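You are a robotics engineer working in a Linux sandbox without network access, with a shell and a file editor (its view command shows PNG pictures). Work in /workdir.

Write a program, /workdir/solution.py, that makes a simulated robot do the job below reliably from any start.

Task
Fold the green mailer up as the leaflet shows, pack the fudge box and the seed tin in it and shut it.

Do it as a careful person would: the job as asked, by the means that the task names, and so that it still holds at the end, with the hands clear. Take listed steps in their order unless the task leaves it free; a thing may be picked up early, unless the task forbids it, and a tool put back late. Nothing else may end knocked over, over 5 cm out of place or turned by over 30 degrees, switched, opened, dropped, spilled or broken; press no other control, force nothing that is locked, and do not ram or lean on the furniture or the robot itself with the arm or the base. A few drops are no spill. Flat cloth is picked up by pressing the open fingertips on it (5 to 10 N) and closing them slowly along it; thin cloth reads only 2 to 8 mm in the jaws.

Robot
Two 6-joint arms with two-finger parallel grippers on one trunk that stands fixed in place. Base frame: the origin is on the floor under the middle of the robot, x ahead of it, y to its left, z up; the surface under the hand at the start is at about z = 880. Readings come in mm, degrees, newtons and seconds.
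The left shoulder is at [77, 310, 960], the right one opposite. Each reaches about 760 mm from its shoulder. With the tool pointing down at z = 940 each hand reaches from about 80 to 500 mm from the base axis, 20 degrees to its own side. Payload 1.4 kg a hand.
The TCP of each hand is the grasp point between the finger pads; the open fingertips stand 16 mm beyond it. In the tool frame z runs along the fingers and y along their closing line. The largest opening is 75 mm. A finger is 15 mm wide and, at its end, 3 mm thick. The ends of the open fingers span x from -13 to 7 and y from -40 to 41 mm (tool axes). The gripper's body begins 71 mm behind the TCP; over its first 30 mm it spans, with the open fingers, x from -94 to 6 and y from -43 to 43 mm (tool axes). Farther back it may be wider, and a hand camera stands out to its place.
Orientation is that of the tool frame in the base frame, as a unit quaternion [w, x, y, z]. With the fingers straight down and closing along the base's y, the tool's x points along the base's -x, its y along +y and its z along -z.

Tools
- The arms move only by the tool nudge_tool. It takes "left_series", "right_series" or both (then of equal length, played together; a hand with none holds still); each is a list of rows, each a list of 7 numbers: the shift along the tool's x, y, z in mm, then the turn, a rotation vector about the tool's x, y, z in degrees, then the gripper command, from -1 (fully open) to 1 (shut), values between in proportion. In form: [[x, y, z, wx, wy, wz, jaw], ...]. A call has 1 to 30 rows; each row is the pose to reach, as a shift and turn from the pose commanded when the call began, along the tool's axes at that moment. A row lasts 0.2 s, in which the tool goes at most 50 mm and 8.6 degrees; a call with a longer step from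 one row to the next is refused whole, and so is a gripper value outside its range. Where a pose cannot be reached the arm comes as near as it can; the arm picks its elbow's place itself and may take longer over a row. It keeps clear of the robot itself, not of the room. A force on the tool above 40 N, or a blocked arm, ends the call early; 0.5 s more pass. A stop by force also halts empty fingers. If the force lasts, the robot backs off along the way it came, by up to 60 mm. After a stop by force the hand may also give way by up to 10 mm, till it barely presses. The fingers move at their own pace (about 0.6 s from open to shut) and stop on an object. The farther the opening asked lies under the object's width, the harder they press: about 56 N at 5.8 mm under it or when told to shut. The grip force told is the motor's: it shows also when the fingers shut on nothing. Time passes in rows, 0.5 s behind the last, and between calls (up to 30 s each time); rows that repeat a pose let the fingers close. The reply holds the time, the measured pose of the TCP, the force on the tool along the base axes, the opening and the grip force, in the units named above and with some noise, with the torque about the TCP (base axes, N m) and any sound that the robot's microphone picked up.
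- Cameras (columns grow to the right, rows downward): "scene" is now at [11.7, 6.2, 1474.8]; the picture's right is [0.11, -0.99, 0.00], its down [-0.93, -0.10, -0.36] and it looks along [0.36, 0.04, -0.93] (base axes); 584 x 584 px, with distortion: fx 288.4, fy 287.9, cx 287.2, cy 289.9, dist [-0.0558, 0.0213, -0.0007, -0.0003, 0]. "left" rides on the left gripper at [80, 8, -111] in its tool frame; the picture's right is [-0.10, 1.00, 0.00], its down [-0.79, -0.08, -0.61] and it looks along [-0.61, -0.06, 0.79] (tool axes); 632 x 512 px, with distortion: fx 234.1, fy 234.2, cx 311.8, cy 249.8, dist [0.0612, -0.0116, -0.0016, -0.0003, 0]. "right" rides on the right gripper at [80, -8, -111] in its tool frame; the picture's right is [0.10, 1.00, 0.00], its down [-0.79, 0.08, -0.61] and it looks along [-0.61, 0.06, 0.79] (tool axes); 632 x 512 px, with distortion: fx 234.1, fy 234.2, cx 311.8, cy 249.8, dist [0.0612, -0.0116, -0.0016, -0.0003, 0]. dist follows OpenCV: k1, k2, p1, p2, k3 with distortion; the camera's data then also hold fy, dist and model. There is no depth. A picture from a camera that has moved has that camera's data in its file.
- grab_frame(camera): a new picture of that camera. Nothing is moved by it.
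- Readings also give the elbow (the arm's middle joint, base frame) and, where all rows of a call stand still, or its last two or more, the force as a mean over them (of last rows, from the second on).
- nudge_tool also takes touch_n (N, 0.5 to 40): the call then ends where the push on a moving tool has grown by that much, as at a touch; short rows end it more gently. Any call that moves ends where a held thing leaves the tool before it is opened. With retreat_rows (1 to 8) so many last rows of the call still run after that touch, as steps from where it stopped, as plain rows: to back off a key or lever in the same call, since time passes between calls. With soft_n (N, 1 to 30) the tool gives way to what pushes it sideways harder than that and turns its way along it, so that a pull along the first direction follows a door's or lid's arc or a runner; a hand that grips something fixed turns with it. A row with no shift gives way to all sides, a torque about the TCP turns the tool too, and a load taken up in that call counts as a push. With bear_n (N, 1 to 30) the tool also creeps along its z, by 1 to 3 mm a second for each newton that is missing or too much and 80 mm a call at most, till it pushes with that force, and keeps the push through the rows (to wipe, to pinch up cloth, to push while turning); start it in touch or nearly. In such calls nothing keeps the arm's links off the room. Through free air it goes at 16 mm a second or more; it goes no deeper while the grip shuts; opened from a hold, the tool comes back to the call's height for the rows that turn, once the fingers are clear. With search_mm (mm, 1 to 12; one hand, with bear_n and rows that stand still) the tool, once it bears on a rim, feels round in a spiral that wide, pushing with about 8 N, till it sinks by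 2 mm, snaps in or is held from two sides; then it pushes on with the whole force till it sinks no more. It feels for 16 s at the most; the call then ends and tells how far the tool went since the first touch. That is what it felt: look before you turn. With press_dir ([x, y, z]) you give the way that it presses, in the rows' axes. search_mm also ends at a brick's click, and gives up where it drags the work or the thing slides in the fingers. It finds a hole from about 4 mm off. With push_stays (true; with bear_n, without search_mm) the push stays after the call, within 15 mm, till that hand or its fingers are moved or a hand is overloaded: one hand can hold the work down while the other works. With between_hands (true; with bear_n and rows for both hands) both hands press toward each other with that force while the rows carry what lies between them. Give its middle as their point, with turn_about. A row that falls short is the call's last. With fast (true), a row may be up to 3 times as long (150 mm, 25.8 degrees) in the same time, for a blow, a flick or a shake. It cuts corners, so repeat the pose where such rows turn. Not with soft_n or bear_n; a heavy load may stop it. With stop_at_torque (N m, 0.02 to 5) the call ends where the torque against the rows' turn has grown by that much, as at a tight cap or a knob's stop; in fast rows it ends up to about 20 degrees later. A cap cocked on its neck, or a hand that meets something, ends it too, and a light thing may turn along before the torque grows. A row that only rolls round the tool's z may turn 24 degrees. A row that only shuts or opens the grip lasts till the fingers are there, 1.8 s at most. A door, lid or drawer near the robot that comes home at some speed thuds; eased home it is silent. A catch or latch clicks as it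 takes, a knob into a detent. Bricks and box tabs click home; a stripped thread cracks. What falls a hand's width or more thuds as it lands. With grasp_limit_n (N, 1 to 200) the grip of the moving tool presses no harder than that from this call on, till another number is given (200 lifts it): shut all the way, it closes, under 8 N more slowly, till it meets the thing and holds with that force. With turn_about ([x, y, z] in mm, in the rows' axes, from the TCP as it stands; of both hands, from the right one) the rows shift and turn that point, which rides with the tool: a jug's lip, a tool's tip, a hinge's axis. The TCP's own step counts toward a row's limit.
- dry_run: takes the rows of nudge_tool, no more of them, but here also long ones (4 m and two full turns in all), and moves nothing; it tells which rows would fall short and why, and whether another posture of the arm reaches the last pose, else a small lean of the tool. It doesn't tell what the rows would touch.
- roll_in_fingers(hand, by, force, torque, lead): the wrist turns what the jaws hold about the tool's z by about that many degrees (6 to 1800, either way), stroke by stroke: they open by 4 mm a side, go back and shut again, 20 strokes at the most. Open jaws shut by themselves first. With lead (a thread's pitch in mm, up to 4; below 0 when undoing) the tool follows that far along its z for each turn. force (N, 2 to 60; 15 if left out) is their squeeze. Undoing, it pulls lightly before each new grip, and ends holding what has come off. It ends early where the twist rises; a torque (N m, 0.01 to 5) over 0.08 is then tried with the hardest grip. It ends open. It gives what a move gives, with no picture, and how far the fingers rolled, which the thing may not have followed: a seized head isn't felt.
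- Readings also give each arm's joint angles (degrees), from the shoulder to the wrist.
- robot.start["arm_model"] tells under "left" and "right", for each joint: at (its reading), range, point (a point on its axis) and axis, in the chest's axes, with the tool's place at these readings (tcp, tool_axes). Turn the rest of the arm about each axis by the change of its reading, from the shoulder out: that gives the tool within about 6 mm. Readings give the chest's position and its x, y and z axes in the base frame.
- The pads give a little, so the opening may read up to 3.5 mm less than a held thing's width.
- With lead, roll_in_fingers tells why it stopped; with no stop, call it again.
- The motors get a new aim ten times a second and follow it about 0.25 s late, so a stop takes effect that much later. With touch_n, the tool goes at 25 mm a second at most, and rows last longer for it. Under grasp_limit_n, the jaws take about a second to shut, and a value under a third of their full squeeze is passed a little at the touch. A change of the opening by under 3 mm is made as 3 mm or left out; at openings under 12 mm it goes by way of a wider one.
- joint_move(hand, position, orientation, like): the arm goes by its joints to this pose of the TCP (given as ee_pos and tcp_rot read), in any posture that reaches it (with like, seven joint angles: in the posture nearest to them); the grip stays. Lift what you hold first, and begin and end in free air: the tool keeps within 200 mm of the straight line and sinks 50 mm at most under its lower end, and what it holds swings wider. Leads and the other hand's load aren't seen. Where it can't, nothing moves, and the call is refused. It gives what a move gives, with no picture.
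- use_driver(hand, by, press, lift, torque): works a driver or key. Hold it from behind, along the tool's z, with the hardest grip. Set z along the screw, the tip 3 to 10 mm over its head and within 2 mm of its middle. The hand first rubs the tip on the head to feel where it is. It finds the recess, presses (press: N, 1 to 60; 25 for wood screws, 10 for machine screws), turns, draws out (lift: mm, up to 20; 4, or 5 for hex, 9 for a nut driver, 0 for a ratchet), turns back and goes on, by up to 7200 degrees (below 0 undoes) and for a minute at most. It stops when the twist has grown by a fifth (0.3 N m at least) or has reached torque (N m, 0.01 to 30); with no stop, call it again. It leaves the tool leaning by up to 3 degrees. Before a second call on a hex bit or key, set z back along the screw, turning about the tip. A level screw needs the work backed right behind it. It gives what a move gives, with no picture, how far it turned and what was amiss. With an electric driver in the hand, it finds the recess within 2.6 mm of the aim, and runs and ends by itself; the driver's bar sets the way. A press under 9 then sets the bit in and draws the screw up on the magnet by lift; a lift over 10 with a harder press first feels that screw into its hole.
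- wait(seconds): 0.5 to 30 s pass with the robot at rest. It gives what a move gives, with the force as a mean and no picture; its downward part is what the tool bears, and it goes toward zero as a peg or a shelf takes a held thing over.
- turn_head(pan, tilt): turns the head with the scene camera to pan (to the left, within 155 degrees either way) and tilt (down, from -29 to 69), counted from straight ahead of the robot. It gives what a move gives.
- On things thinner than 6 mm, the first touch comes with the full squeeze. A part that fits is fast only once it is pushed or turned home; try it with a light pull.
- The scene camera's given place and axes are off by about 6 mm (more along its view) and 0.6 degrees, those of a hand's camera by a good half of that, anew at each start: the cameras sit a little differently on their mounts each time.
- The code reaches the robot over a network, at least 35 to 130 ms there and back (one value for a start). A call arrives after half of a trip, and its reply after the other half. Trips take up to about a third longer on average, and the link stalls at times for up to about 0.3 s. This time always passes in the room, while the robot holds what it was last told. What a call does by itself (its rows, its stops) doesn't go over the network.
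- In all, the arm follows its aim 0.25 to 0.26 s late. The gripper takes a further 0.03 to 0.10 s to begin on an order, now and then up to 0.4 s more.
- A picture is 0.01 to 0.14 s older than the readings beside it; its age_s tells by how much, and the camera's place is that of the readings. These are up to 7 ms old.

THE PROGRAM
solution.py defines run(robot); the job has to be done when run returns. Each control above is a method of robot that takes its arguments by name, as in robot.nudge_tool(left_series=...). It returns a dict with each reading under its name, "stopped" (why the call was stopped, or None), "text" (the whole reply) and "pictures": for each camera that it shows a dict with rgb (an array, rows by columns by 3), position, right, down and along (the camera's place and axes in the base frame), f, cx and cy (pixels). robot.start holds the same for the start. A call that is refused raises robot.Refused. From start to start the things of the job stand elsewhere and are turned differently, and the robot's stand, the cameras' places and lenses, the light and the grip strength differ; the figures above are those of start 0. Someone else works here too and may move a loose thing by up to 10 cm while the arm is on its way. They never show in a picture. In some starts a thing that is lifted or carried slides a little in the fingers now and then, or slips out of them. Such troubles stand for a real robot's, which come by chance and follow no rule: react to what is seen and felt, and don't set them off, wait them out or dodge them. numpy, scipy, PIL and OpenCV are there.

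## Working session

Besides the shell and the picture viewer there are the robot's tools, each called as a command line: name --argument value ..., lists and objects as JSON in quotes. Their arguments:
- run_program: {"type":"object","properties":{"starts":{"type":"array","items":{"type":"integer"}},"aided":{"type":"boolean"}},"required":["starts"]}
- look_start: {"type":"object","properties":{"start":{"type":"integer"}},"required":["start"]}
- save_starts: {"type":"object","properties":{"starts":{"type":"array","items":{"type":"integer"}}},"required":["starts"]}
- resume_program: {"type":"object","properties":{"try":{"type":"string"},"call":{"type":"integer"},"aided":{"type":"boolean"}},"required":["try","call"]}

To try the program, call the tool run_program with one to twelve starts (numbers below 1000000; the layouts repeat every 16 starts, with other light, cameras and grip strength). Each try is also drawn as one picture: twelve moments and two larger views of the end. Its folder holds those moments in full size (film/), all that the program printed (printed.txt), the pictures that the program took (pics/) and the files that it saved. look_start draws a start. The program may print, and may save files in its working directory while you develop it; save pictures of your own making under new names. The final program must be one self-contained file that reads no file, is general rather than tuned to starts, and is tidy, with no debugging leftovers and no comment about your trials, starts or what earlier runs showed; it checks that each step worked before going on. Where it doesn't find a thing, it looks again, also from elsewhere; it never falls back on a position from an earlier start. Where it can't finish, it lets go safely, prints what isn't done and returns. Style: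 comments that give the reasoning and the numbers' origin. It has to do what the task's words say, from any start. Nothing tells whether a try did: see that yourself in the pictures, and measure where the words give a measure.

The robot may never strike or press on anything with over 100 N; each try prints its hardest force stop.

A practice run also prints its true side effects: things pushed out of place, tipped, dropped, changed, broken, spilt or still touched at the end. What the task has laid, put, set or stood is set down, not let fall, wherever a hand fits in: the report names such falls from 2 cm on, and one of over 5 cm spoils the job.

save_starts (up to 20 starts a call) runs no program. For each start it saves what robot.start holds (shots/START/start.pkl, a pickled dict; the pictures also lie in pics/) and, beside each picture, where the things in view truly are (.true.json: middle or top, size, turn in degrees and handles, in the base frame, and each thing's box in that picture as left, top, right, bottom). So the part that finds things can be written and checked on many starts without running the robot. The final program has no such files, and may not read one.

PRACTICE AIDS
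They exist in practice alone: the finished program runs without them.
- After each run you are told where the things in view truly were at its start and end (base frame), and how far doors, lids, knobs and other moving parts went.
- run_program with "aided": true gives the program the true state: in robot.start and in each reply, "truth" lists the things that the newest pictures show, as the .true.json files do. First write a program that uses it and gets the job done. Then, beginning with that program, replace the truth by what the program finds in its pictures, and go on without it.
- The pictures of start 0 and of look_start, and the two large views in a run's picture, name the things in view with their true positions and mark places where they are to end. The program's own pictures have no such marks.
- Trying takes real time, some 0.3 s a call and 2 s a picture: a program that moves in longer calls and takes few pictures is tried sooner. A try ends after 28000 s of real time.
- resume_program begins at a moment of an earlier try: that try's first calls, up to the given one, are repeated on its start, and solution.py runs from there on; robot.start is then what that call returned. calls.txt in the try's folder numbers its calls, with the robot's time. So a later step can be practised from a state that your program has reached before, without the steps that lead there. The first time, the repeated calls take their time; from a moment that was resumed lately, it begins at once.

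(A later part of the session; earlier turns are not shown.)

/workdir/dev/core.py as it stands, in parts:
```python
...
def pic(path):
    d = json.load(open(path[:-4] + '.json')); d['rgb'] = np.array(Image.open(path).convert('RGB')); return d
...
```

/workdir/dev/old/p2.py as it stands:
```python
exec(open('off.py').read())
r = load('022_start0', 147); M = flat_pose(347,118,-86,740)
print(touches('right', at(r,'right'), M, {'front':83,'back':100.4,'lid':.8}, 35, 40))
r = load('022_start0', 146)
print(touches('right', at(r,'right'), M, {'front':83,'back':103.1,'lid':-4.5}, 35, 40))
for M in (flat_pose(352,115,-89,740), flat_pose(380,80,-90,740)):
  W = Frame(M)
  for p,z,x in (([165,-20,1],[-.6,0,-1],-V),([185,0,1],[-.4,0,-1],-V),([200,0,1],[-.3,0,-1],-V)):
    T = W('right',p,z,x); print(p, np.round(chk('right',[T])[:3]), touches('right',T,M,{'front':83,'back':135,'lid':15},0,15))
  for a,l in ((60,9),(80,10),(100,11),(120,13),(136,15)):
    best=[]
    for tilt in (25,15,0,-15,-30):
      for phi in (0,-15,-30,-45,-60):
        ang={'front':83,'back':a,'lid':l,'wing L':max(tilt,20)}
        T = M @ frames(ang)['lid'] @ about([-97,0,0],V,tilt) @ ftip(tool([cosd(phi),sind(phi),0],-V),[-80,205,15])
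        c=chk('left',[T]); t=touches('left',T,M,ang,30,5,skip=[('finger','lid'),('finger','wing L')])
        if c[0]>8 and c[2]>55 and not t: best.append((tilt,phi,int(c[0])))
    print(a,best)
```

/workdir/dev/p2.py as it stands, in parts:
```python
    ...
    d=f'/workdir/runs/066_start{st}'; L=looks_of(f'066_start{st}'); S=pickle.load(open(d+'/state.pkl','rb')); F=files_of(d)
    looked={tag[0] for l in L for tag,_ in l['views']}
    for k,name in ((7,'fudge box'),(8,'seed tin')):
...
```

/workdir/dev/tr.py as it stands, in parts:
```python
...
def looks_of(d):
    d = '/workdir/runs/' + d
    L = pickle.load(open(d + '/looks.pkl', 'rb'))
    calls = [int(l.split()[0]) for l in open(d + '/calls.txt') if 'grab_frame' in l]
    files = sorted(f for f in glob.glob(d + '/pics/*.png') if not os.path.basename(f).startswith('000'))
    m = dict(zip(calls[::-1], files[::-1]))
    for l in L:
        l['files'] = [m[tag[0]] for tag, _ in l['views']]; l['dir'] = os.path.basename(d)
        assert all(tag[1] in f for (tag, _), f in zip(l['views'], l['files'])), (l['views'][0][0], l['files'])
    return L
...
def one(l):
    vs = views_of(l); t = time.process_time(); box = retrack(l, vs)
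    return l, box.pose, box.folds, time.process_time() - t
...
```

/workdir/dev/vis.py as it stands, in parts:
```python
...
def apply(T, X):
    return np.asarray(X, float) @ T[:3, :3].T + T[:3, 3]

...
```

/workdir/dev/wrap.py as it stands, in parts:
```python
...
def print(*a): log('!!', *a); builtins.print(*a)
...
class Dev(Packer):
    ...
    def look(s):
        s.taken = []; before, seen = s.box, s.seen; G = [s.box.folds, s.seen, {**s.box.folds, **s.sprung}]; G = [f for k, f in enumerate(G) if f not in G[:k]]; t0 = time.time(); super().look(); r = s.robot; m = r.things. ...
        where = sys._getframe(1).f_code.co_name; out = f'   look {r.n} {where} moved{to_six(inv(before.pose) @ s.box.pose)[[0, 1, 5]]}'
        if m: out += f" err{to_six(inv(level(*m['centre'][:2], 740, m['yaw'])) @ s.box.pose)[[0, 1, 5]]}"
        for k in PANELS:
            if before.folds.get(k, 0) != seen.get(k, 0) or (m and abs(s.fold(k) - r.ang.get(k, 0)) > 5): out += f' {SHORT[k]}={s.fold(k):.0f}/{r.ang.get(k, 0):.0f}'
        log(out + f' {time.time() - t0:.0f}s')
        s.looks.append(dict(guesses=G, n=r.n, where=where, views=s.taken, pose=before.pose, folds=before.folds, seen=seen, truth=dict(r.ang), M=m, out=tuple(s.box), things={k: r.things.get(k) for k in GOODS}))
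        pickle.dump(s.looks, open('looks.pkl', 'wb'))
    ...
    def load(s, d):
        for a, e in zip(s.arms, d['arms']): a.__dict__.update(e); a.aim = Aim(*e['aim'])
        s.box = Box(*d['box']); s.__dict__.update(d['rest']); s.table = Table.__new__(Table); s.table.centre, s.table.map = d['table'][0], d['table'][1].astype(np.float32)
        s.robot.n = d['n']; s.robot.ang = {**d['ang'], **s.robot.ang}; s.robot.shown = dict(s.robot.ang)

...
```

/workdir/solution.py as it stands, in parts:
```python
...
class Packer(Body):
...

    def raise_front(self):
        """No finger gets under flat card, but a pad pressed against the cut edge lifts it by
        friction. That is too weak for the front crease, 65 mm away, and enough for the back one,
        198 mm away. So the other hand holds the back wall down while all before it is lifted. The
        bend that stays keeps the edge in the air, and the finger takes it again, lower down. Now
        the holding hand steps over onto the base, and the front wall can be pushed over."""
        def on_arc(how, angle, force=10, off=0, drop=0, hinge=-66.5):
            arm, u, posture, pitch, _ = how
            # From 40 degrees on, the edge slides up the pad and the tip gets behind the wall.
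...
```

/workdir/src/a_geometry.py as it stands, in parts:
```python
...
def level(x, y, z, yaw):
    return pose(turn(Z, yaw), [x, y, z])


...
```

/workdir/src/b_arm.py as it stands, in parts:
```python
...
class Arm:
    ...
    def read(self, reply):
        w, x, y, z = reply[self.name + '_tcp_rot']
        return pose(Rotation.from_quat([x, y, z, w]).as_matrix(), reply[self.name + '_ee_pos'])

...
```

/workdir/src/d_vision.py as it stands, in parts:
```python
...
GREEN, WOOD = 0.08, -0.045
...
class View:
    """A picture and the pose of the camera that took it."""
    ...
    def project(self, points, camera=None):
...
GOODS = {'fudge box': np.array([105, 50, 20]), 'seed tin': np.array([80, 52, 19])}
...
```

View /tmp/v.png

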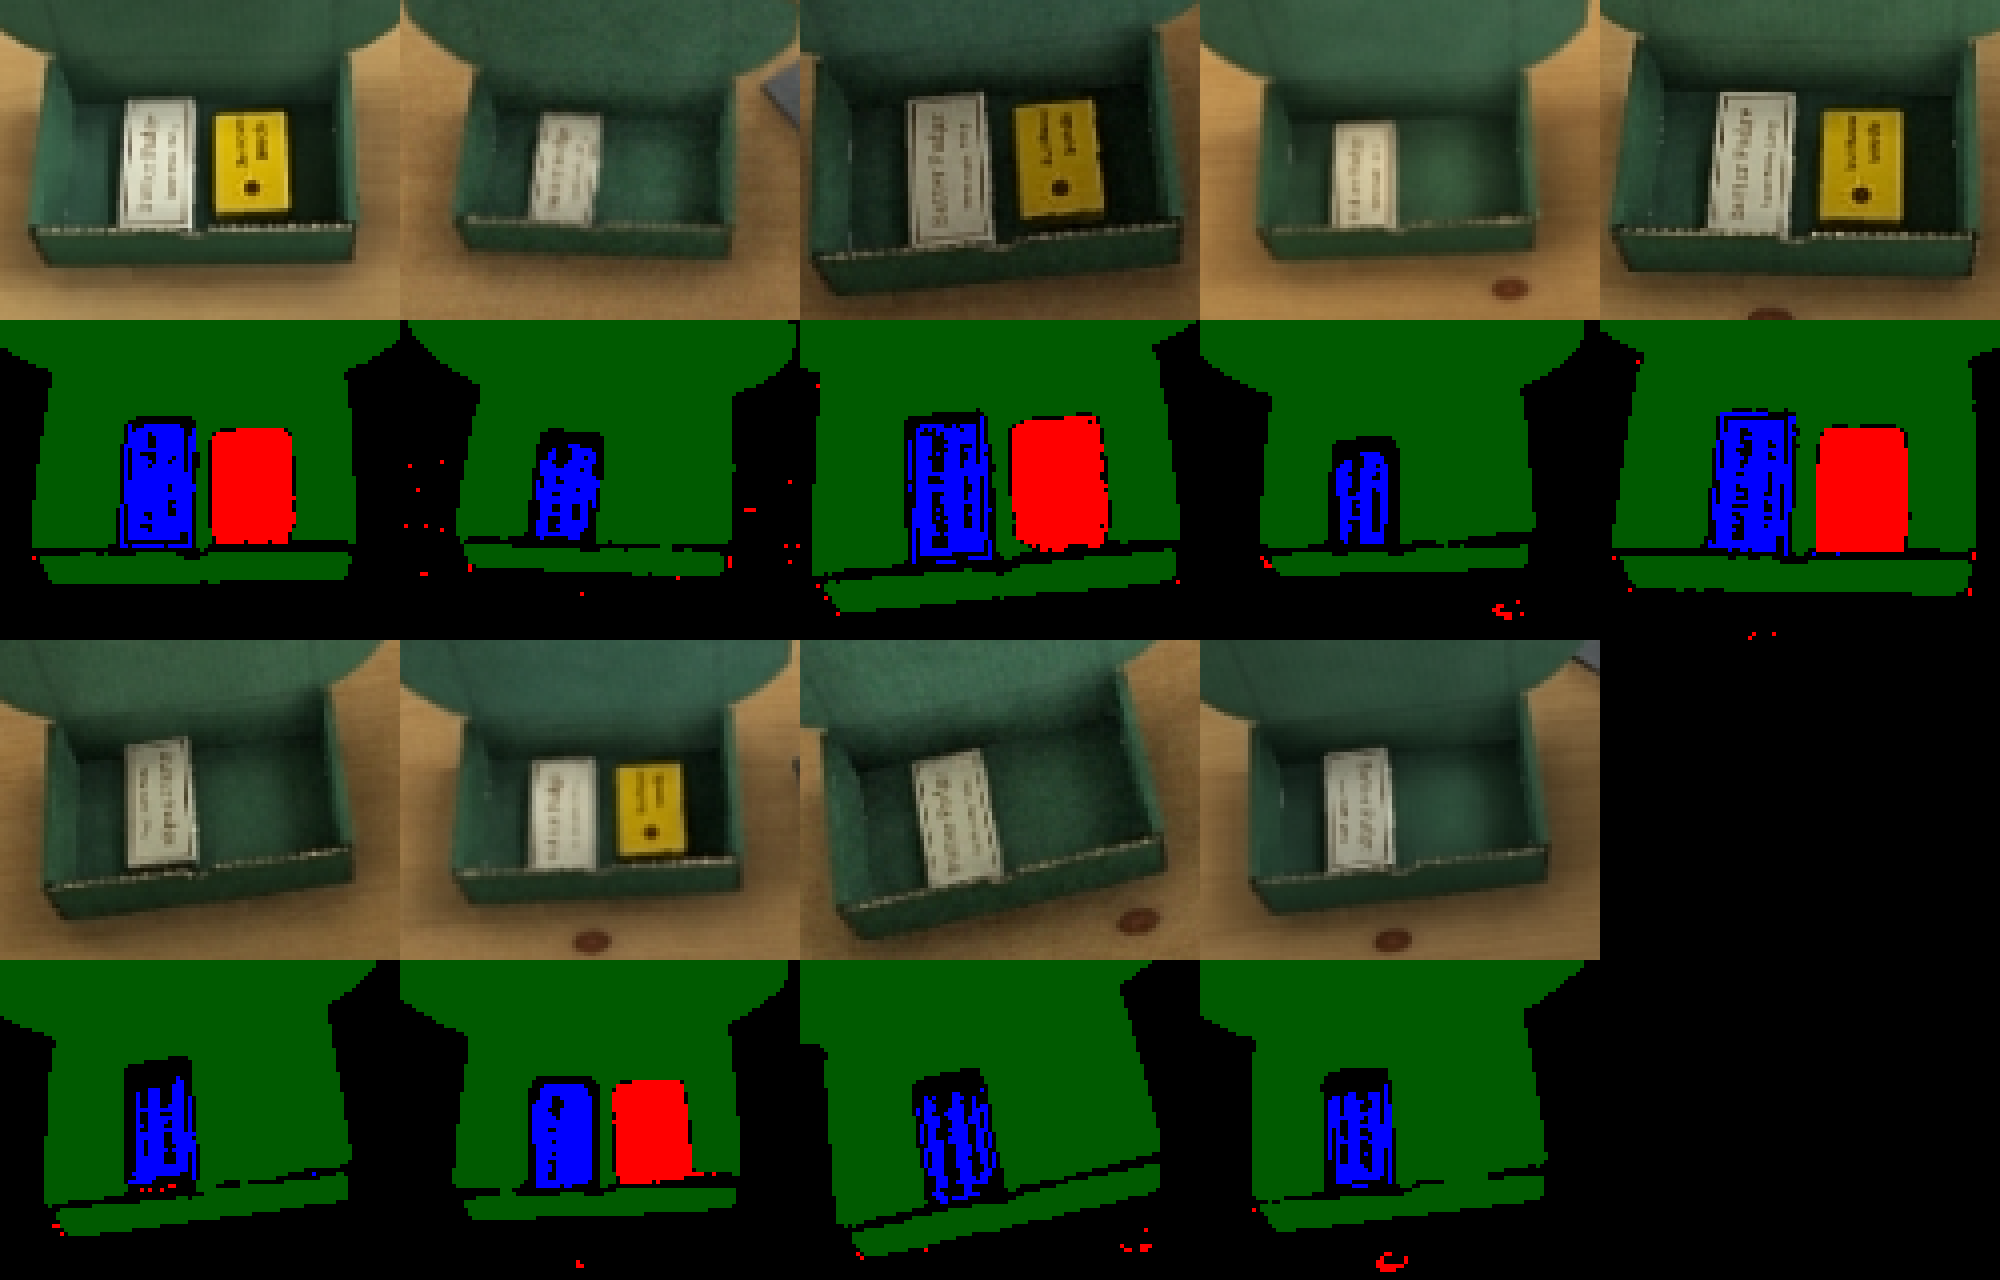

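```bash
cd /workdir/dev; export OMP_NUM_THREADS=1 OPENBLAS_NUM_THREADS=1; sed -i "s/for tag,_ in l\['views'\]}/for tag,_ in l['views'][:3]}/" p2.py; sed -i "s/s.looks.append(dict(guesses=G, n=r.n, where=where, views=s.taken,/s.looks.append(dict(guesses=G, n=r.n, where=where, views=list(s.taken),/" wrap.py; sed -i "s/        l\['files'\] = /        l['views'] = l['views'][:3]; l['files'] = /" tr.py; python3 p2.py
```

```text
16 fudge box right 1 err toward cam [-2.9 -1.5  2. ] cam [-161.7  -22.   147.8]
16 seed tin right 1 err toward cam [ 2.4 -0.2  0.5] cam [-178.   -16.1  114.7]
17 fudge box right 1 err toward cam [-10.4  -0.1   0.5] cam [-153.2  -10.6  148.3]
18 fudge box right 1 err toward cam [ 1.6  0.2 -1. ] cam [-154.    -3.4  147.9]
18 seed tin right 1 err toward cam [ 0.4  0.9 -1. ] cam [-149.5  -10.8  147.3]
22 fudge box right 1 err toward cam [-8.2  0.9  0.5] cam [-153.2    2.7  150.1]
26 fudge box right 1 err toward cam [-3.8  0.9 -1. ] cam [-153.1   -7.   149.1]
26 seed tin right 1 err toward cam [ 0.   0.6 -1. ] cam [-160.3   -1.5  147.5]
27 fudge box right 1 err toward cam [2.6 0.9 0.5] cam [148.9  17.  146.5]
29 fudge box right 1 err toward cam [-2.7  0.  -1. ] cam [-155.6  -13.   148.5]
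29 seed tin right 1 err toward cam [-3.1 -0.5  0.5] cam [-160.    -4.7  148.5]
30 fudge box right 1 err toward cam [-3.  -1.4  0.5] cam [-152.9  -11.2  149.5]
31 fudge box right 1 err toward cam [-0.1  0.5  0.5] cam [154.8  14.3 147.7]
```

View /tmp/v.png

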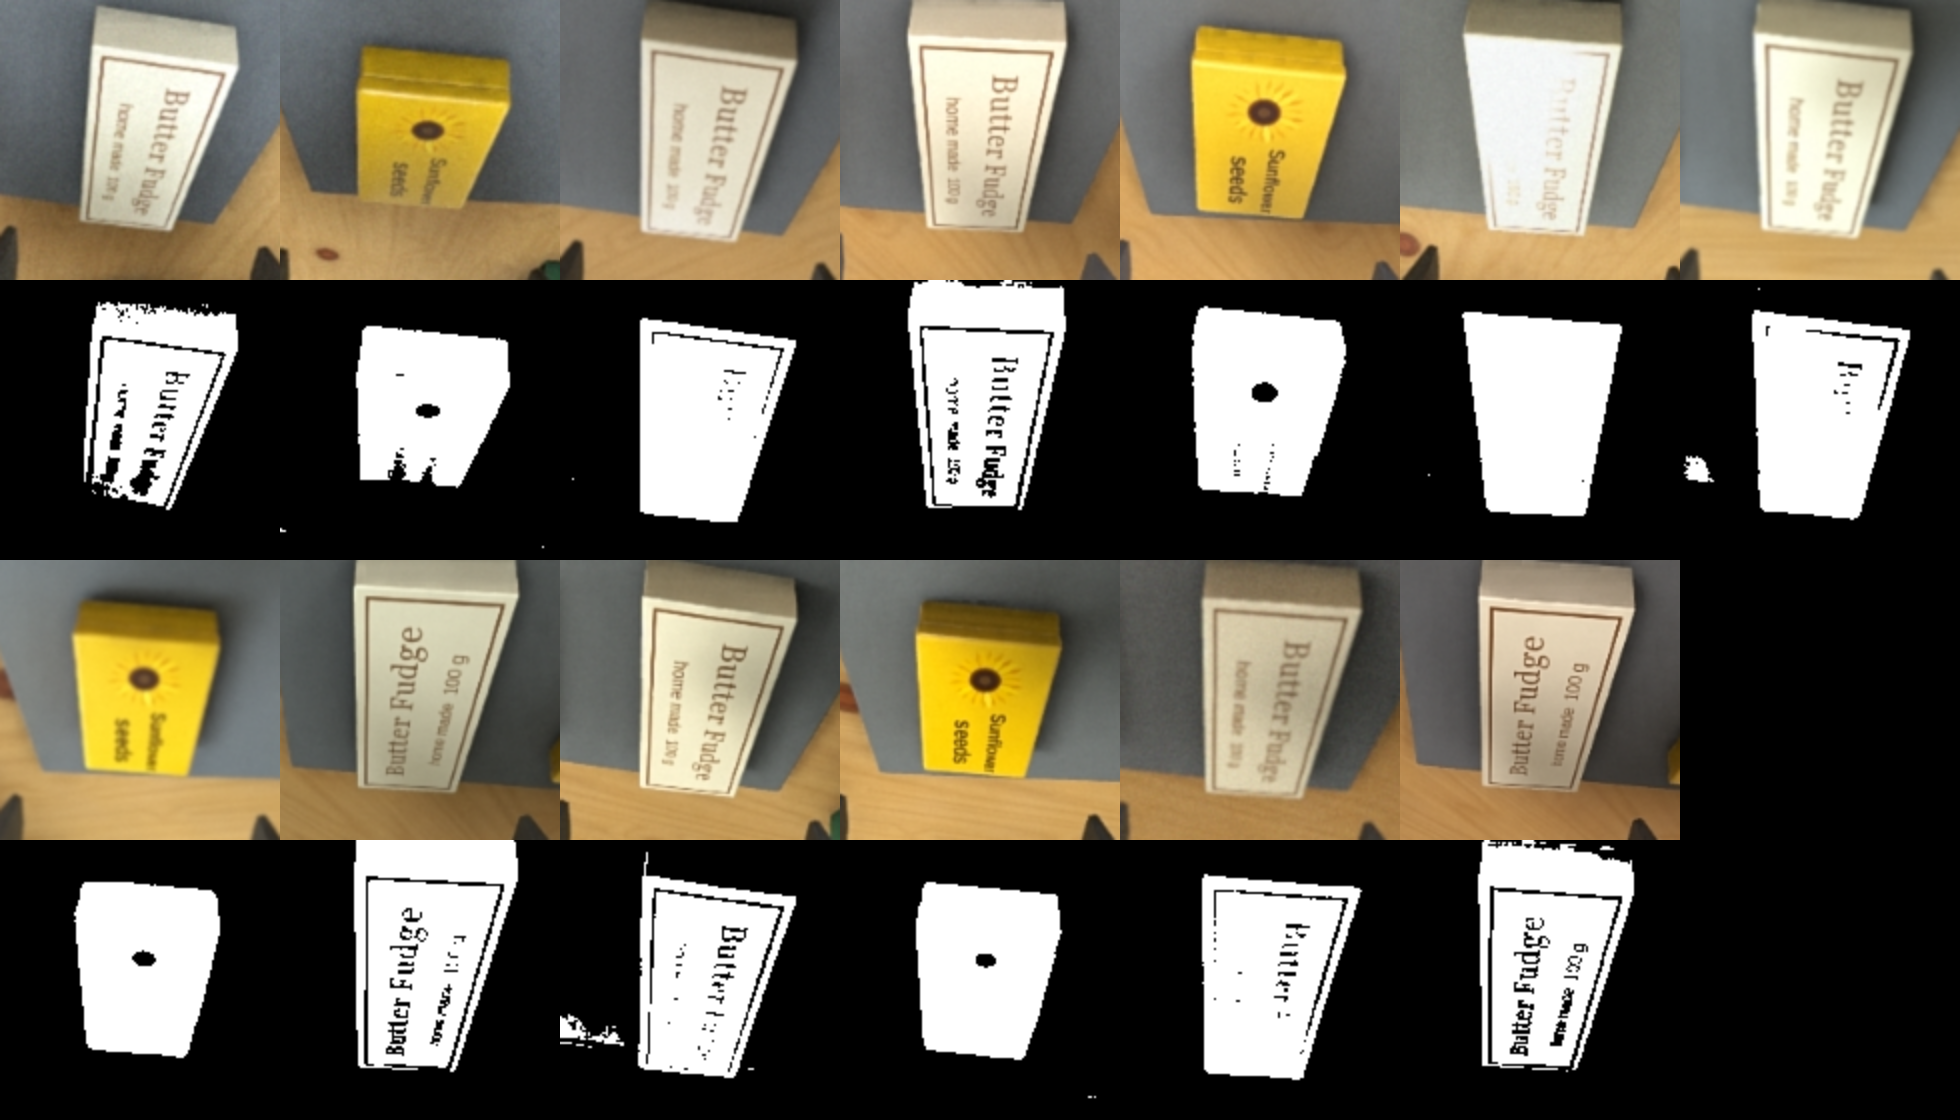

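```bash
cd /workdir/dev; export OMP_NUM_THREADS=1 OPENBLAS_NUM_THREADS=1; cat > p3.py <<'EOF'
import sys; sys.argv=sys.argv[:1]
exec(open('tr.py').read().split("def one(")[0])
np.set_printoptions(precision=2)
C=[]  # label, file, camera pose, true pose, name, board pose
for st,name,f,P,T,*_ in pickle.load(open('pcases.pkl','rb')): C.append((f'hand{st}',f,P,T,name))
for st in range(16,32):
    if not os.path.exists(f'/workdir/runs/066_start{st}'): continue
    L=looks_of(f'066_start{st}'); S=pickle.load(open(f'/workdir/runs/066_start{st}/state.pkl','rb'))
    if 7 not in S: continue
    d=f'/workdir/runs/066_start{st}'; calls = [int(l.split()[0]) for l in open(d + '/calls.txt') if 'grab_frame' in l]; files = sorted(f for f in glob.glob(d + '/pics/*.png') if not os.path.basename(f).startswith('000')); F=dict(zip(calls[::-1], files[::-1]))
    n=S[7]['n']; l0=[l for l in L if l['n']<=n][-1]; f=[F[k] for k in sorted(F) if k>=n and 'scene' in F[k]][1]
    l1=[l for l in L if l['where']=='step' and l['n']>n][1 if 9 in S else 0]
    for name in GOODS:
        t=l0['things'][name]; C.append((f'scene{st}',f,l0['views'][0][1],level(*t['centre'],t['yaw']),name))
        t=l1['things'][name]
        if t['centre'][2]<756: C.append((f'in{st}',l1['files'][0],l1['views'][0][1],level(*t['centre'],t['yaw']),name))
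pickle.dump(C,open('gcases.pkl','wb'))
for lab,f,P,T,name in sorted(C,key=lambda c:(c[4],c[0])):
    v=View(pic(f)); v.pose=P; w=np.median(v.rgb[v.green<WOOD],0); r=cv2.blur(v.rgb,(2,2))/w
    def sample(size,z,ring=False):
        g=np.array([(x,y,z) for x in np.linspace(-1,1,15) for y in np.linspace(-1,1,9) if not ring or abs(y)==1])*[*size,1]
        p=v.project(apply(T,g)); return np.array([map_coordinates(r[...,c],p.T[::-1],order=1) for c in range(3)]).T
    top=sample(GOODS[name][:2]*.42,10); ring=sample([35,42],-10,True); wood=r[v.green<WOOD]
    print(f'{name[:4]} {lab:8} top R{np.percentile(top[:,0],[15,50])} B/R{np.percentile(top[:,2]/top[:,0],[15,50,85])} ring R{np.percentile(ring[:,0],[50,85])} B/R{np.percentile(ring[:,2]/ring[:,0],[50])} wood B/R {np.percentile(wood[:,2]/wood[:,0],[5,90,98])}')
EOF
python3 p3.py
```

```text
fudg hand16   top R[0.93 1.05] B/R[1.59 1.71 1.81] ring R[0.46 0.51] B/R[2.17] wood B/R [0.53 1.09 1.51]
fudg hand17   top R[1.28 1.47] B/R[1.66 1.75 1.81] ring R[0.64 0.67] B/R[2.13] wood B/R [0.65 1.4  1.55]
fudg hand18   top R[0.94 1.09] B/R[1.56 1.75 1.82] ring R[0.52 0.53] B/R[2.14] wood B/R [0.54 1.12 1.66]
fudg hand22   top R[1.17 1.28] B/R[1.95 2.17 2.24] ring R[0.63 0.66] B/R[2.15] wood B/R [0.39 1.35 1.61]
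fudg hand26   top R[1.16 1.37] B/R[1.71 1.82 1.95] ring R[0.59 0.65] B/R[2.22] wood B/R [0.57 1.2  1.5 ]
fudg hand27   top R[1.   1.14] B/R[1.65 1.77 1.85] ring R[0.5  0.51] B/R[2.25] wood B/R [0.53 1.07 1.52]
fudg hand29   top R[1.2  1.41] B/R[1.61 1.8  1.85] ring R[0.57 0.65] B/R[2.22] wood B/R [0.42 1.21 1.55]
fudg hand30   top R[1.15 1.32] B/R[1.73 1.86 1.88] ring R[0.47 0.55] B/R[2.24] wood B/R [0.63 1.27 1.78]
fudg hand31   top R[0.88 1.08] B/R[1.49 1.74 1.81] ring R[0.53 0.55] B/R[2.2] wood B/R [0.83 1.84 1.94]
fudg in16     top R[0.98 1.11] B/R[1.67 1.73 1.77] ring R[0.27 0.77] B/R[1.63] wood B/R [0.67 1.27 1.43]
fudg in17     top R[0.86 1.  ] B/R[1.64 1.69 1.72] ring R[0.24 0.28] B/R[2.46] wood B/R [0.63 1.18 1.5 ]
fudg in18     top R[0.89 0.99] B/R[1.65 1.75 1.79] ring R[0.19 0.31] B/R[1.79] wood B/R [0.78 1.28 1.69]
fudg in22     top R[0.86 0.97] B/R[1.6  1.65 1.69] ring R[0.24 0.27] B/R[2.33] wood B/R [0.61 1.29 1.69]
fudg in26     top R[0.94 1.02] B/R[1.69 1.76 1.81] ring R[0.21 0.25] B/R[1.69] wood B/R [0.71 1.21 1.56]
fudg in27     top R[0.77 0.92] B/R[1.7  1.77 1.81] ring R[0.2  0.25] B/R[2.63] wood B/R [0.73 1.28 1.58]
fudg in29     top R[0.94 1.07] B/R[1.66 1.71 1.74] ring R[0.23 0.23] B/R[1.85] wood B/R [0.73 1.22 1.52]
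fudg in30     top R[0.82 0.91] B/R[1.64 1.7  1.73] ring R[0.21 0.24] B/R[2.49] wood B/R [0.81 1.29 1.52]
fudg in31     top R[0.83 0.96] B/R[1.66 1.72 1.75] ring R[0.2  0.26] B/R[2.55] wood B/R [0.7  1.22 1.44]
fudg scene16  top R[1.3  1.38] B/R[1.81 1.86 1.92] ring R[0.67 0.76] B/R[2.18] wood B/R [0.69 1.28 1.5 ]
fudg scene17  top R[1.3  1.39] B/R[1.69 1.73 1.76] ring R[0.56 0.58] B/R[2.18] wood B/R [0.67 1.21 1.53]
fudg scene18  top R[1.25 1.37] B/R[1.72 1.8  1.83] ring R[0.52 0.58] B/R[2.17] wood B/R [0.8  1.25 1.68]
fudg scene22  top R[1.26 1.34] B/R[1.75 1.79 1.85] ring R[0.62 0.67] B/R[2.04] wood B/R [0.62 1.28 1.72]
fudg scene26  top R[1.26 1.38] B/R[1.79 1.84 1.88] ring R[0.56 0.58] B/R[2.25] wood B/R [0.72 1.24 1.59]
fudg scene27  top R[1.34 1.44] B/R[1.76 1.81 1.84] ring R[0.98 1.46] B/R[1.98] wood B/R [0.74 1.29 1.61]
fudg scene29  top R[1.29 1.4 ] B/R[1.68 1.71 1.74] ring R[0.56 0.59] B/R[2.11] wood B/R [0.75 1.24 1.54]
fudg scene30  top R[1.22 1.34] B/R[1.71 1.75 1.78] ring R[0.52 0.6 ] B/R[2.06] wood B/R [0.79 1.24 1.55]
fudg scene31  top R[1.27 1.35] B/R[1.73 1.76 1.79] ring R[0.85 1.2 ] B/R[2.] wood B/R [0.72 1.23 1.49]
seed hand16   top R[0.79 0.96] B/R[0.33 0.54 0.79] ring R[0.43 0.51] B/R[2.11] wood B/R [0.65 1.3  1.49]
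seed hand18   top R[0.89 1.16] B/R[0.4  0.5  0.62] ring R[0.52 0.55] B/R[2.11] wood B/R [0.91 1.12 1.64]
seed hand26   top R[1.15 1.39] B/R[0.3  0.36 0.44] ring R[0.64 0.68] B/R[2.19] wood B/R [0.5  1.17 1.47]
seed hand29   top R[1.25 1.57] B/R[0.07 0.12 0.2 ] ring R[0.68 0.74] B/R[2.26] wood B/R [0.64 1.31 1.66]
seed in16     top R[1.   1.14] B/R[0.06 0.15 0.28] ring R[0.33 0.75] B/R[1.85] wood B/R [0.67 1.27 1.43]
seed in18     top R[0.86 1.  ] B/R[0.08 0.18 0.31] ring R[0.1  0.26] B/R[1.89] wood B/R [0.78 1.28 1.69]
seed in26     top R[0.89 1.05] B/R[0.06 0.16 0.3 ] ring R[0.12 0.2 ] B/R[1.96] wood B/R [0.71 1.21 1.56]
seed in29     top R[0.86 1.05] B/R[0.08 0.17 0.34] ring R[0.23 0.44] B/R[1.9] wood B/R [0.73 1.22 1.52]
seed scene16  top R[1.21 1.34] B/R[0.46 0.64 0.74] ring R[0.73 1.11] B/R[1.91] wood B/R [0.69 1.28 1.5 ]
seed scene17  top R[1.1  1.34] B/R[0.42 0.5  0.62] ring R[0.56 0.59] B/R[2.16] wood B/R [0.67 1.21 1.53]
seed scene18  top R[1.24 1.42] B/R[0.37 0.45 0.56] ring R[0.72 0.95] B/R[1.67] wood B/R [0.8  1.25 1.68]
seed scene22  top R[1.17 1.33] B/R[0.55 0.62 0.75] ring R[0.63 0.64] B/R[2.06] wood B/R [0.62 1.28 1.72]
seed scene26  top R[1.15 1.4 ] B/R[0.46 0.55 0.65] ring R[0.6 0.6] B/R[2.18] wood B/R [0.72 1.24 1.59]
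seed scene27  top R[1.12 1.35] B/R[0.39 0.48 0.57] ring R[0.86 1.21] B/R[1.68] wood B/R [0.74 1.29 1.61]
seed scene29  top R[1.18 1.42] B/R[0.47 0.56 0.64] ring R[0.69 0.92] B/R[1.91] wood B/R [0.75 1.24 1.54]
seed scene30  top R[1.21 1.38] B/R[0.41 0.48 0.66] ring R[0.59 0.85] B/R[1.94] wood B/R [0.79 1.24 1.55]
seed scene31  top R[1.17 1.29] B/R[0.27 0.35 0.51] ring R[0.66 0.94] B/R[1.82] wood B/R [0.72 1.23 1.49]
```

```bash
cd /workdir; for s in 19 20; do dev/lg runs/066_start$s 170 | grep -v 'travel:\|release\|look' | grep -v 'feel_table' | sed 's/<counted//; s/raise_front//' ; done; grep feel_table runs/066_start19/log.txt | head -7 | cut -c1-120; grep -n "" solution.py | sed -n '1160,1185p' | cut -c1-130
```

```text
runs/066_start19
CAL [0.2, -0.0, 0.7, 4.8, -0.3, -0.6, -0.6, 1.0, 0.4, 1.5, -0.5, 0.1, -0.1, -0.1, 0.3] [-0.4, 0.2, -0.3, -2.6, -0.6, 0.5, 0.6, -1.0, -0.4, 1.6, -0.6, 7.7, -0.6, 0.0, 0.1]
== 0 raise the front wall from call 28 t=38
[34 52] :1166 l[-6 82 1] d[6 4 5] F[-4 0 28] w0.0 M[331 84 742]-59
[39 57] :1169 r[38 -93 6] d[0 3 0] F[0 -4 1] w75.2
[40 58] :1171 l[-7 79 1] d[7 7 5] F[-5 5 27] w0.0 r[38 -90 10] d[1 -4 -4] F[-1 -3 -2] w75.2 M[331 84 742]-59/1
[41 59] :1177 r[38 -90 9] d[0 -4 -5] F[-1 -8 2] w75.2
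[42 60] :1177 r[38 -90 8] d[0 -3 -5] F[0 -6 1] w75.2 M[331 84 742]-59
[43 61] :1177 r[38 -90 7] d[0 -3 -5] F[0 -9 6] w75.2
[44 61] :1177 r[38 -90 6] d[0 -3 -6] F[3 -12 11] w75.2
!! raise the front wall: the finger has slipped off the edge
[45 66] :1178 r[36 -22 128] d[2 -40 -14] F[0 -3 0] w75.2 M[331 83 742]-59
[46 67]  l[1 84 8] d[-1 2 -1] F[1 1 2] w0.0 r[38 -60 115] d[0 -1 -1] F[0 2 0] w75.2 M[332 83 742]-59
[59 82] :1166 l[-7 84 2] d[7 2 4] F[-4 -1 27] w0.0
[65 88] :1169 r[37 -93 7] d[1 3 -1] F[0 -5 3] w75.2
[66 89] :1171 l[-8 81 1] d[8 5 5] F[-4 4 25] w0.0 r[37 -90 9] d[1 -4 -3] F[1 -10 0] w75.2
[67 90] :1177 r[37 -90 8] d[1 -4 -4] F[0 -13 2] w75.2
[68 91] :1177 r[37 -90 7] d[1 -4 -5] F[0 -11 1] w75.2
[69 92] :1177 r[37 -90 7] d[1 -4 -6] F[1 -7 6] w75.2 M[332 82 742]-59
[70 92] :1177 r[37 -90 7] d[1 -3 -7] F[0 -7 8] w75.2
!! raise the front wall: the finger has slipped off the edge
[71 97] :1178 r[36 -21 127] d[2 -40 -14] F[0 -4 0] w75.2
[72 98]  l[0 86 7] d[0 0 -1] F[-3 -2 5] w0.0 r[38 -61 114] d[0 -1 -1] F[-1 1 0] w75.2 M[332 81 742]-59
[85 114] :1166 l[-7 83 2] d[7 3 4] F[-2 0 26] w0.0
[91 120] :1169 r[37 -93 6] d[1 3 0] F[-1 -6 2] w75.2
[92 121] :1171 l[-8 80 1] d[8 6 5] F[-4 4 27] w0.0 r[37 -90 8] d[1 -4 -2] F[1 -9 -2] w75.2
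[93 122] :1177 r[37 -90 8] d[1 -4 -4] F[0 -10 0] w75.2
[94 123] :1177 r[37 -90 7] d[1 -4 -4] F[-1 -10 4] w75.2
[95 123] :1177 r[37 -90 7] d[1 -4 -6] F[-2 -9 5] w75.2
[96 124] :1177 r[37 -90 6] d[1 -3 -7] F[1 -7 8] w75.2 M[335 81 742]-59
!! raise the front wall: the finger has slipped off the edge
[97 129] :1178 r[36 -22 128] d[2 -40 -15] F[1 -5 -1] w75.2
[98 130]  l[0 85 8] d[0 1 -1] F[-1 -1 2] w0.0 r[38 -60 114] d[0 -2 -1] F[-1 1 1] w75.2
FAILED RuntimeError: no more goes ['step:1716', 'step:923', 'counted:1714']
runs/066_start20
CAL [-0.1, -0.0, -0.1, 6.4, -1.1, 1.2, -0.1, -2.0, 2.6, -0.0, -0.4, -9.4, 0.1, 0.1, 0.1] [-0.3, 0.6, -0.8, -1.7, 0.4, 3.1, 0.1, 1.9, -2.6, -1.8, -1.9, -6.0, -0.2, 0.2, -0
== 0 raise the front wall from call 28 t=41
[34 59] :1166 l[-5 85 0] d[5 1 6] F[-1 -2 23] w0.0 M[484 166 742]-62
[44 68] :1169 r[40 -100 4] d[-2 10 1] F[1 -8 5] w75.0
[45 70] :1171 l[-5 80 -1] d[5 6 7] F[-1 4 21] w0.0 r[40 -90 8] d[-2 -5 -4] F[0 0 -2] w75.0
[46 71] :1177 r[40 -90 8] d[-2 -5 -5] F[0 -7 0] w75.0
[47 72] :1177 r[40 -90 7] d[-2 -5 -6] F[1 -8 1] w75.0
[48 72] :1177 r[40 -90 6] d[-2 -5 -7] F[1 -13 4] w75.0
[49 73] :1177 r[40 -90 6] d[-2 -5 -8] F[1 -13 7] w75.0
[50 74] :1177 r[40 -90 6] d[-2 -4 -9] F[2 -12 7] w75.0
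[51 75] :1177 r[40 -90 6] d[-2 -4 -11] F[2 -12 10] w75.0
!! raise the front wall: the finger has slipped off the edge
[52 79] :1178 r[40 -31 128] d[-2 -32 -16] F[1 -6 0] w75.0 M[484 165 745]-62/3 BA=3
[53 81]  l[0 86 8] d[0 0 -2] F[-3 -5 2] w0.0 r[39 -61 114] d[-1 -2 -2] F[3 -8 0] w75.0 M[484 165 744]-62/2
[66 97] :1166 l[-4 84 0] d[4 2 6] F[0 -1 23] w0.0 M[493 163 747]-61/4
[76 106] :1169 r[36 -91 8] d[2 1 -2] F[0 3 0] w75.0
[77 108] :1171 l[-4 80 -1] d[4 6 7] F[-2 1 22] w0.0 r[40 -86 11] d[-2 -8 -5] F[0 -10 -1] w75.0 M[493 163 747]-61/5 BA=5
[78 109] :1177 r[40 -87 11] d[-2 -8 -7] F[1 -12 2] w75.0
[79 110] :1177 r[40 -87 10] d[-2 -8 -8] F[1 -4 2] w75.0
[80 111] :1177 r[40 -87 9] d[-2 -8 -8] F[0 -8 2] w75.0
[81 112] :1177 r[40 -87 8] d[-2 -8 -9] F[1 -9 4] w75.0 M[493 163 747]-61/4
[82 112] :1177 r[40 -87 8] d[-2 -8 -10] F[1 -9 5] w75.0
[83 113] :1177 r[40 -87 8] d[-2 -7 -11] F[2 -7 8] w75.0
!! raise the front wall: the finger has slipped off the edge
[84 118] :1178 r[40 -43 123] d[-2 -21 -11] F[0 -9 0] w75.0 M[506 170 783]-61/39 LOW=3 BA=38 FR=5 ROW=2
[85 119]  l[2 86 10] d[-2 0 -4] F[-1 -1 1] w0.0 r[39 -66 110] d[-1 2 2] F[1 -1 -2] w75.0 M[494 162 744]-60/2 LOW=1 BA=10 FR=1 ROW=1
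[98 137] :1166 l[-6 82 -1] d[6 4 7] F[-3 -2 24] w0.0
[107 145] :1169 r[37 -91 9] d[1 0 -2] F[1 -7 2] w75.0 M[503 164 751]-60/8
[108 147] :1171 l[-5 78 -3] d[5 8 9] F[-1 2 23] w0.0 r[39 -81 14] d[-1 -13 -7] F[0 -5 -1] w75.0 M[503 164 752]-60/9
[109 148] :1177 r[39 -81 14] d[-1 -13 -9] F[0 -9 0] w75.0
[110 148] :1177 r[39 -81 13] d[-1 -13 -10] F[-1 -2 1] w75.0
[111 149] :1177 r[39 -81 13] d[-1 -14 -11] F[0 -8 2] w75.0
[112 150] :1177 r[39 -81 11] d[-1 -14 -11] F[1 -7 3] w75.0
[113 151] :1177 r[39 -81 11] d[-1 -14 -12] F[1 -4 2] w75.0
[114 152] :1177 r[39 -80 9] d[-1 -14 -12] F[0 -9 4] w75.0
!! raise the front wall: the finger has slipped off the edge
[115 156] :1178 r[40 -50 97] d[-2 -28 -12] F[1 -3 -2] w75.0 M[512 169 778]-60/33 LOW=4 BA=33 FR=3 ROW=3
[116 158]  l[0 85 7] d[0 1 -2] F[-1 -1 2] w0.0 r[39 -79 86] d[-1 0 -2] F[0 -6 0] w75.0 M[503 164 754]-60/11 LOW=1 BA=11 FR=1 ROW=1
FAILED RuntimeError: no more goes ['step:1716', 'step:923', 'counted:1714']
[35 53] feel_table:1011<raise_front r[38 -101 10] d[0 0 1] F[1 0 4] w75.2
[36 54] feel_table:1011<raise_front r[38 -101 9] d[0 -1 0] F[0 0 2] w75.2
[37 55] feel_table:1011<raise_front r[38 -101 8] d[0 -1 0] F[1 0 2] w75.2
[38 56] feel_table:1011<raise_front r[38 -101 7] d[0 -1 -1] F[1 0 5] w75.2
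[60 83] feel_table:1011<raise_front r[37 -101 13] d[1 -1 -2] F[0 0 2] w75.2
[61 84] feel_table:1011<raise_front r[36 -101 11] d[2 0 -2] F[-1 0 2] w75.2
[62 85] feel_table:1011<raise_front r[37 -102 8] d[1 0 -1] F[1 0 2] w75.2
1160:        # Bent by 33 degrees, the back crease keeps about 5, which hold the edge 17 mm up.
1161:        top = 33 - np.clip(self.fold('back') - 2, 0, 10)
1162:        self.approach({holder: lambda: hold(how, *stand).withdrawn(0, 45),
1163:                       arm: lambda: on_arc(how, start, 0, off=8, drop=-45)})
1164:        # Folded far over, the wall presses its ears on the side panels, which bends them back.
1165:        self.expect({'base': 8, 'back': 8, 'front': 85, 'left front ear': -16, 'right front ear': -16})
1166:        self.move({holder: [hold(how, *stand).withdrawn(0, 3), hold(how, *stand)]})
1167:        # The card is 3 mm thick, so the finger must come along the table, which it feels for.
1168:        drop = self.feel_table(arm, on_arc(how, 0, 0, off=8)) if flat else 0
1169:        self.move({arm: [on_arc(how, start, 0, 8, drop), on_arc(how, start, 0, -4, drop)]}, step=8)
1170:        if flat:
1171:            self.move({arm: [on_arc(how, 0, drop=drop + 0.5)], holder: [hold(how, *stand, 4)]},
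1172:                      step=12, hold=1)
1173:            check_edge()
1174:            # Friction holds the pad up on the edge with some 6 N. Beyond that it is on the table.
1175:            for depth in np.arange(2, 10, 1.5):
1176:                if self.upward_force(arm) < 8:
1177:                    self.move({arm: [on_arc(how, 0, drop=drop + depth)]})
1178:            self.move({arm: [on_arc(how, angle, drop=drop, hinge=66.5)
1179:                             for angle in (0.5, 1.5, *np.linspace(3, top, 11))]}, hold=6)
1180:            check_edge()
1181:            self.move({arm: [on_arc(how, *at, hinge=66.5) for at in ((22, 7), (12, 3), (10, 0, 9))]
1182:                       + [on_arc(how, 3, 0, 8, drop), on_arc(how, 3, 0, -4, drop)]})
1183:            self.move({arm: [on_arc(how, 3, drop=drop)]}, step=12)
1184:            self.move({holder: [hold(how, -12, gap, 2) for gap in (0, 15, 30, 46)]}, hold=1)
1185:            self.move({holder: [hold(how, 8, against=2)]}, swing=5)
```

```bash
cd /workdir; for s in 16 17 18 22 23 26 27 29 30 31; do echo "# $s"; dev/lg runs/066_start$s 170 | grep -E 'raise_front:(1171|1178|1185)' | sed 's/<counted//; s/raise_front//' | sed -E 's/ (LOW|ROW)=[0-9]//g; s/ w[0-9.]+//g' | head -3; dev/lg runs/066_start$s 170 | grep -E 'raise_front:(1177)' | tail -1 | sed 's/<counted//; s/raise_front//'; done
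```

```text
# 16
[41 58] :1171 l[-6 79 2] d[6 7 4] F[-2 5 26] r[39 -89 8] d[-1 -4 -2] F[-3 -3 -2]
[45 64] :1178 r[40 -57 116] d[-2 -5 -2] F[2 -9 2] M[362 95 776]-75/31 FR=6 BA=31
[49 72] :1185 l[-15 57 4] d[7 7 5] F[-3 3 26] M[354 92 742]-75 FR=13 BA=7
[44 60] :1177 r[39 -90 6] d[-1 -4 -5] F[1 -8 10] w74.9
# 17
[40 57] :1171 l[41 79 1] d[4 7 4] F[-2 2 26] r[83 -90 9] d[0 -3 -1] F[2 -6 2]
[43 63] :1178 r[84 -57 118] d[-1 -4 -2] F[1 -9 0] M[379 151 776]-92/31 FR=7 BA=31
[47 70] :1185 l[40 55 3] d[5 8 6] F[-4 3 26] M[370 151 741]-91 FR=13 BA=7
[42 59] :1177 r[83 -90 8] d[0 -3 -4] F[9 -9 12] w75.0
# 18
[41 60] :1171 l[-10 82 0] d[10 4 6] F[-7 4 25] r[39 -91 13] d[-1 -3 -3] F[3 2 -3]
[48 69] :1178 r[40 -57 123] d[-2 -6 -6] F[-2 -13 2] M[434 119 777]-31/32 FR=6 BA=32
[52 76] :1185 l[-11 57 2] d[11 5 7] F[-6 4 27] M[429 111 746]-31/4 FR=19
[47 65] :1177 r[39 -92 10] d[-1 -3 -10] F[1 -11 8] w75.1
# 22
[41 58] :1171 l[-39 -91 7] d[1 -2 -3] F[-2 -7 -1] r[9 77 -4] d[-9 9 10] F[4 2 26]
[46 66] :1178 l[-39 -58 116] d[1 -4 -4] F[-2 -6 2] M[440 114 777]-113/32 FR=6 BA=32
[50 72] :1185 r[9 55 -2] d[-9 8 11] F[6 3 26] M[432 118 741]-113 FR=14 BA=7
[45 61] :1177 l[-39 -92 5] d[1 -2 -7] F[-2 -7 9] w75.0
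# 23
[43 62] :1171 l[39 79 2] d[6 7 4] F[-2 4 27] r[83 -95 4] d[0 1 -2] F[4 -8 6] M[334 149 742]-77
[45 67] :1178 r[88 -61 108] d[-5 -1 2] F[2 -9 1] M[343 151 773]-77/28 BA=28 FR=7
[49 74] :1185 l[30 56 4] d[7 8 5] F[-4 3 26] M[335 149 741]-77 BA=5
[44 63] :1177 r[83 -95 3] d[0 1 -3] F[6 -10 10] w75.0
# 26
[41 58] :1171 l[-40 -90 5] d[2 -4 -1] F[1 -11 1] r[10 79 -5] d[-10 7 10] F[4 3 27]
[44 64] :1178 l[-39 -58 115] d[1 -4 -3] F[-1 -8 1] M[375 116 776]-105/31 FR=6 BA=31
[48 72] :1185 r[10 56 -2] d[-10 6 11] F[6 3 26] M[366 118 741]-105 FR=12 BA=7
[43 60] :1177 l[-39 -90 5] d[1 -4 -4] F[-3 -10 9] w75.1
# 27
[41 60] :1171 l[-86 -89 3] d[3 -4 -1] F[0 -7 -2] r[-37 77 -4] d[-8 9 10] F[4 3 26]
[45 67] :1178 l[-85 -59 113] d[2 -3 -3] F[0 -8 1] M[346 163 776]-106/31 BA=31 FR=6
[49 74] :1185 r[-37 54 -2] d[-8 9 12] F[5 3 26] M[338 167 742]-106 BA=7 FR=14
[44 62] :1177 l[-86 -90 2] d[2 -4 -5] F[-6 -9 19] w74.9
# 29
[41 61] :1171 l[41 79 0] d[4 7 6] F[-3 1 26] r[83 -88 9] d[0 -5 -3] F[2 -10 -1]
[47 69] :1178 r[84 -55 118] d[-1 -7 -4] F[3 -12 2] M[476 217 777]-88/32 FR=7 BA=32
[51 76] :1185 l[47 35 2] d[-2 28 7] F[0 0 25] M[467 216 741]-87 FR=14 BA=8
[46 65] :1177 r[83 -89 6] d[0 -5 -8] F[6 -12 10] w74.9
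# 30
[40 60] :1171 l[-40 -91 7] d[2 -3 0] F[-3 -8 0] r[6 81 0] d[-6 5 6] F[1 4 26]
[43 66] :1178 l[-41 -59 116] d[3 -3 -1] F[1 -9 1] M[377 1 776]-93/31 FR=7 BA=31
[47 73] :1185 r[16 59 3] d[-8 5 6] F[3 4 26] M[369 3 742]-94 FR=12 BA=7
[42 62] :1177 l[-40 -91 6] d[2 -2 -2] F[-7 -9 15] w75.0
# 31
[43 62] :1171 l[40 81 1] d[5 5 5] F[-1 4 25] r[83 -89 4] d[1 -4 -2] F[1 -5 0] M[346 95 742]-83
[46 68] :1178 r[84 -57 112] d[-1 -5 -2] F[1 -9 0] M[356 96 776]-83/31 FR=7 BA=31
[50 75] :1185 l[30 59 4] d[7 5 5] F[-4 5 24] M[347 95 741]-83 FR=5 BA=5
[45 64] :1177 r[82 -90 2] d[1 -4 -4] F[6 -9 10] w75.0 M[346 95 741]-83
```

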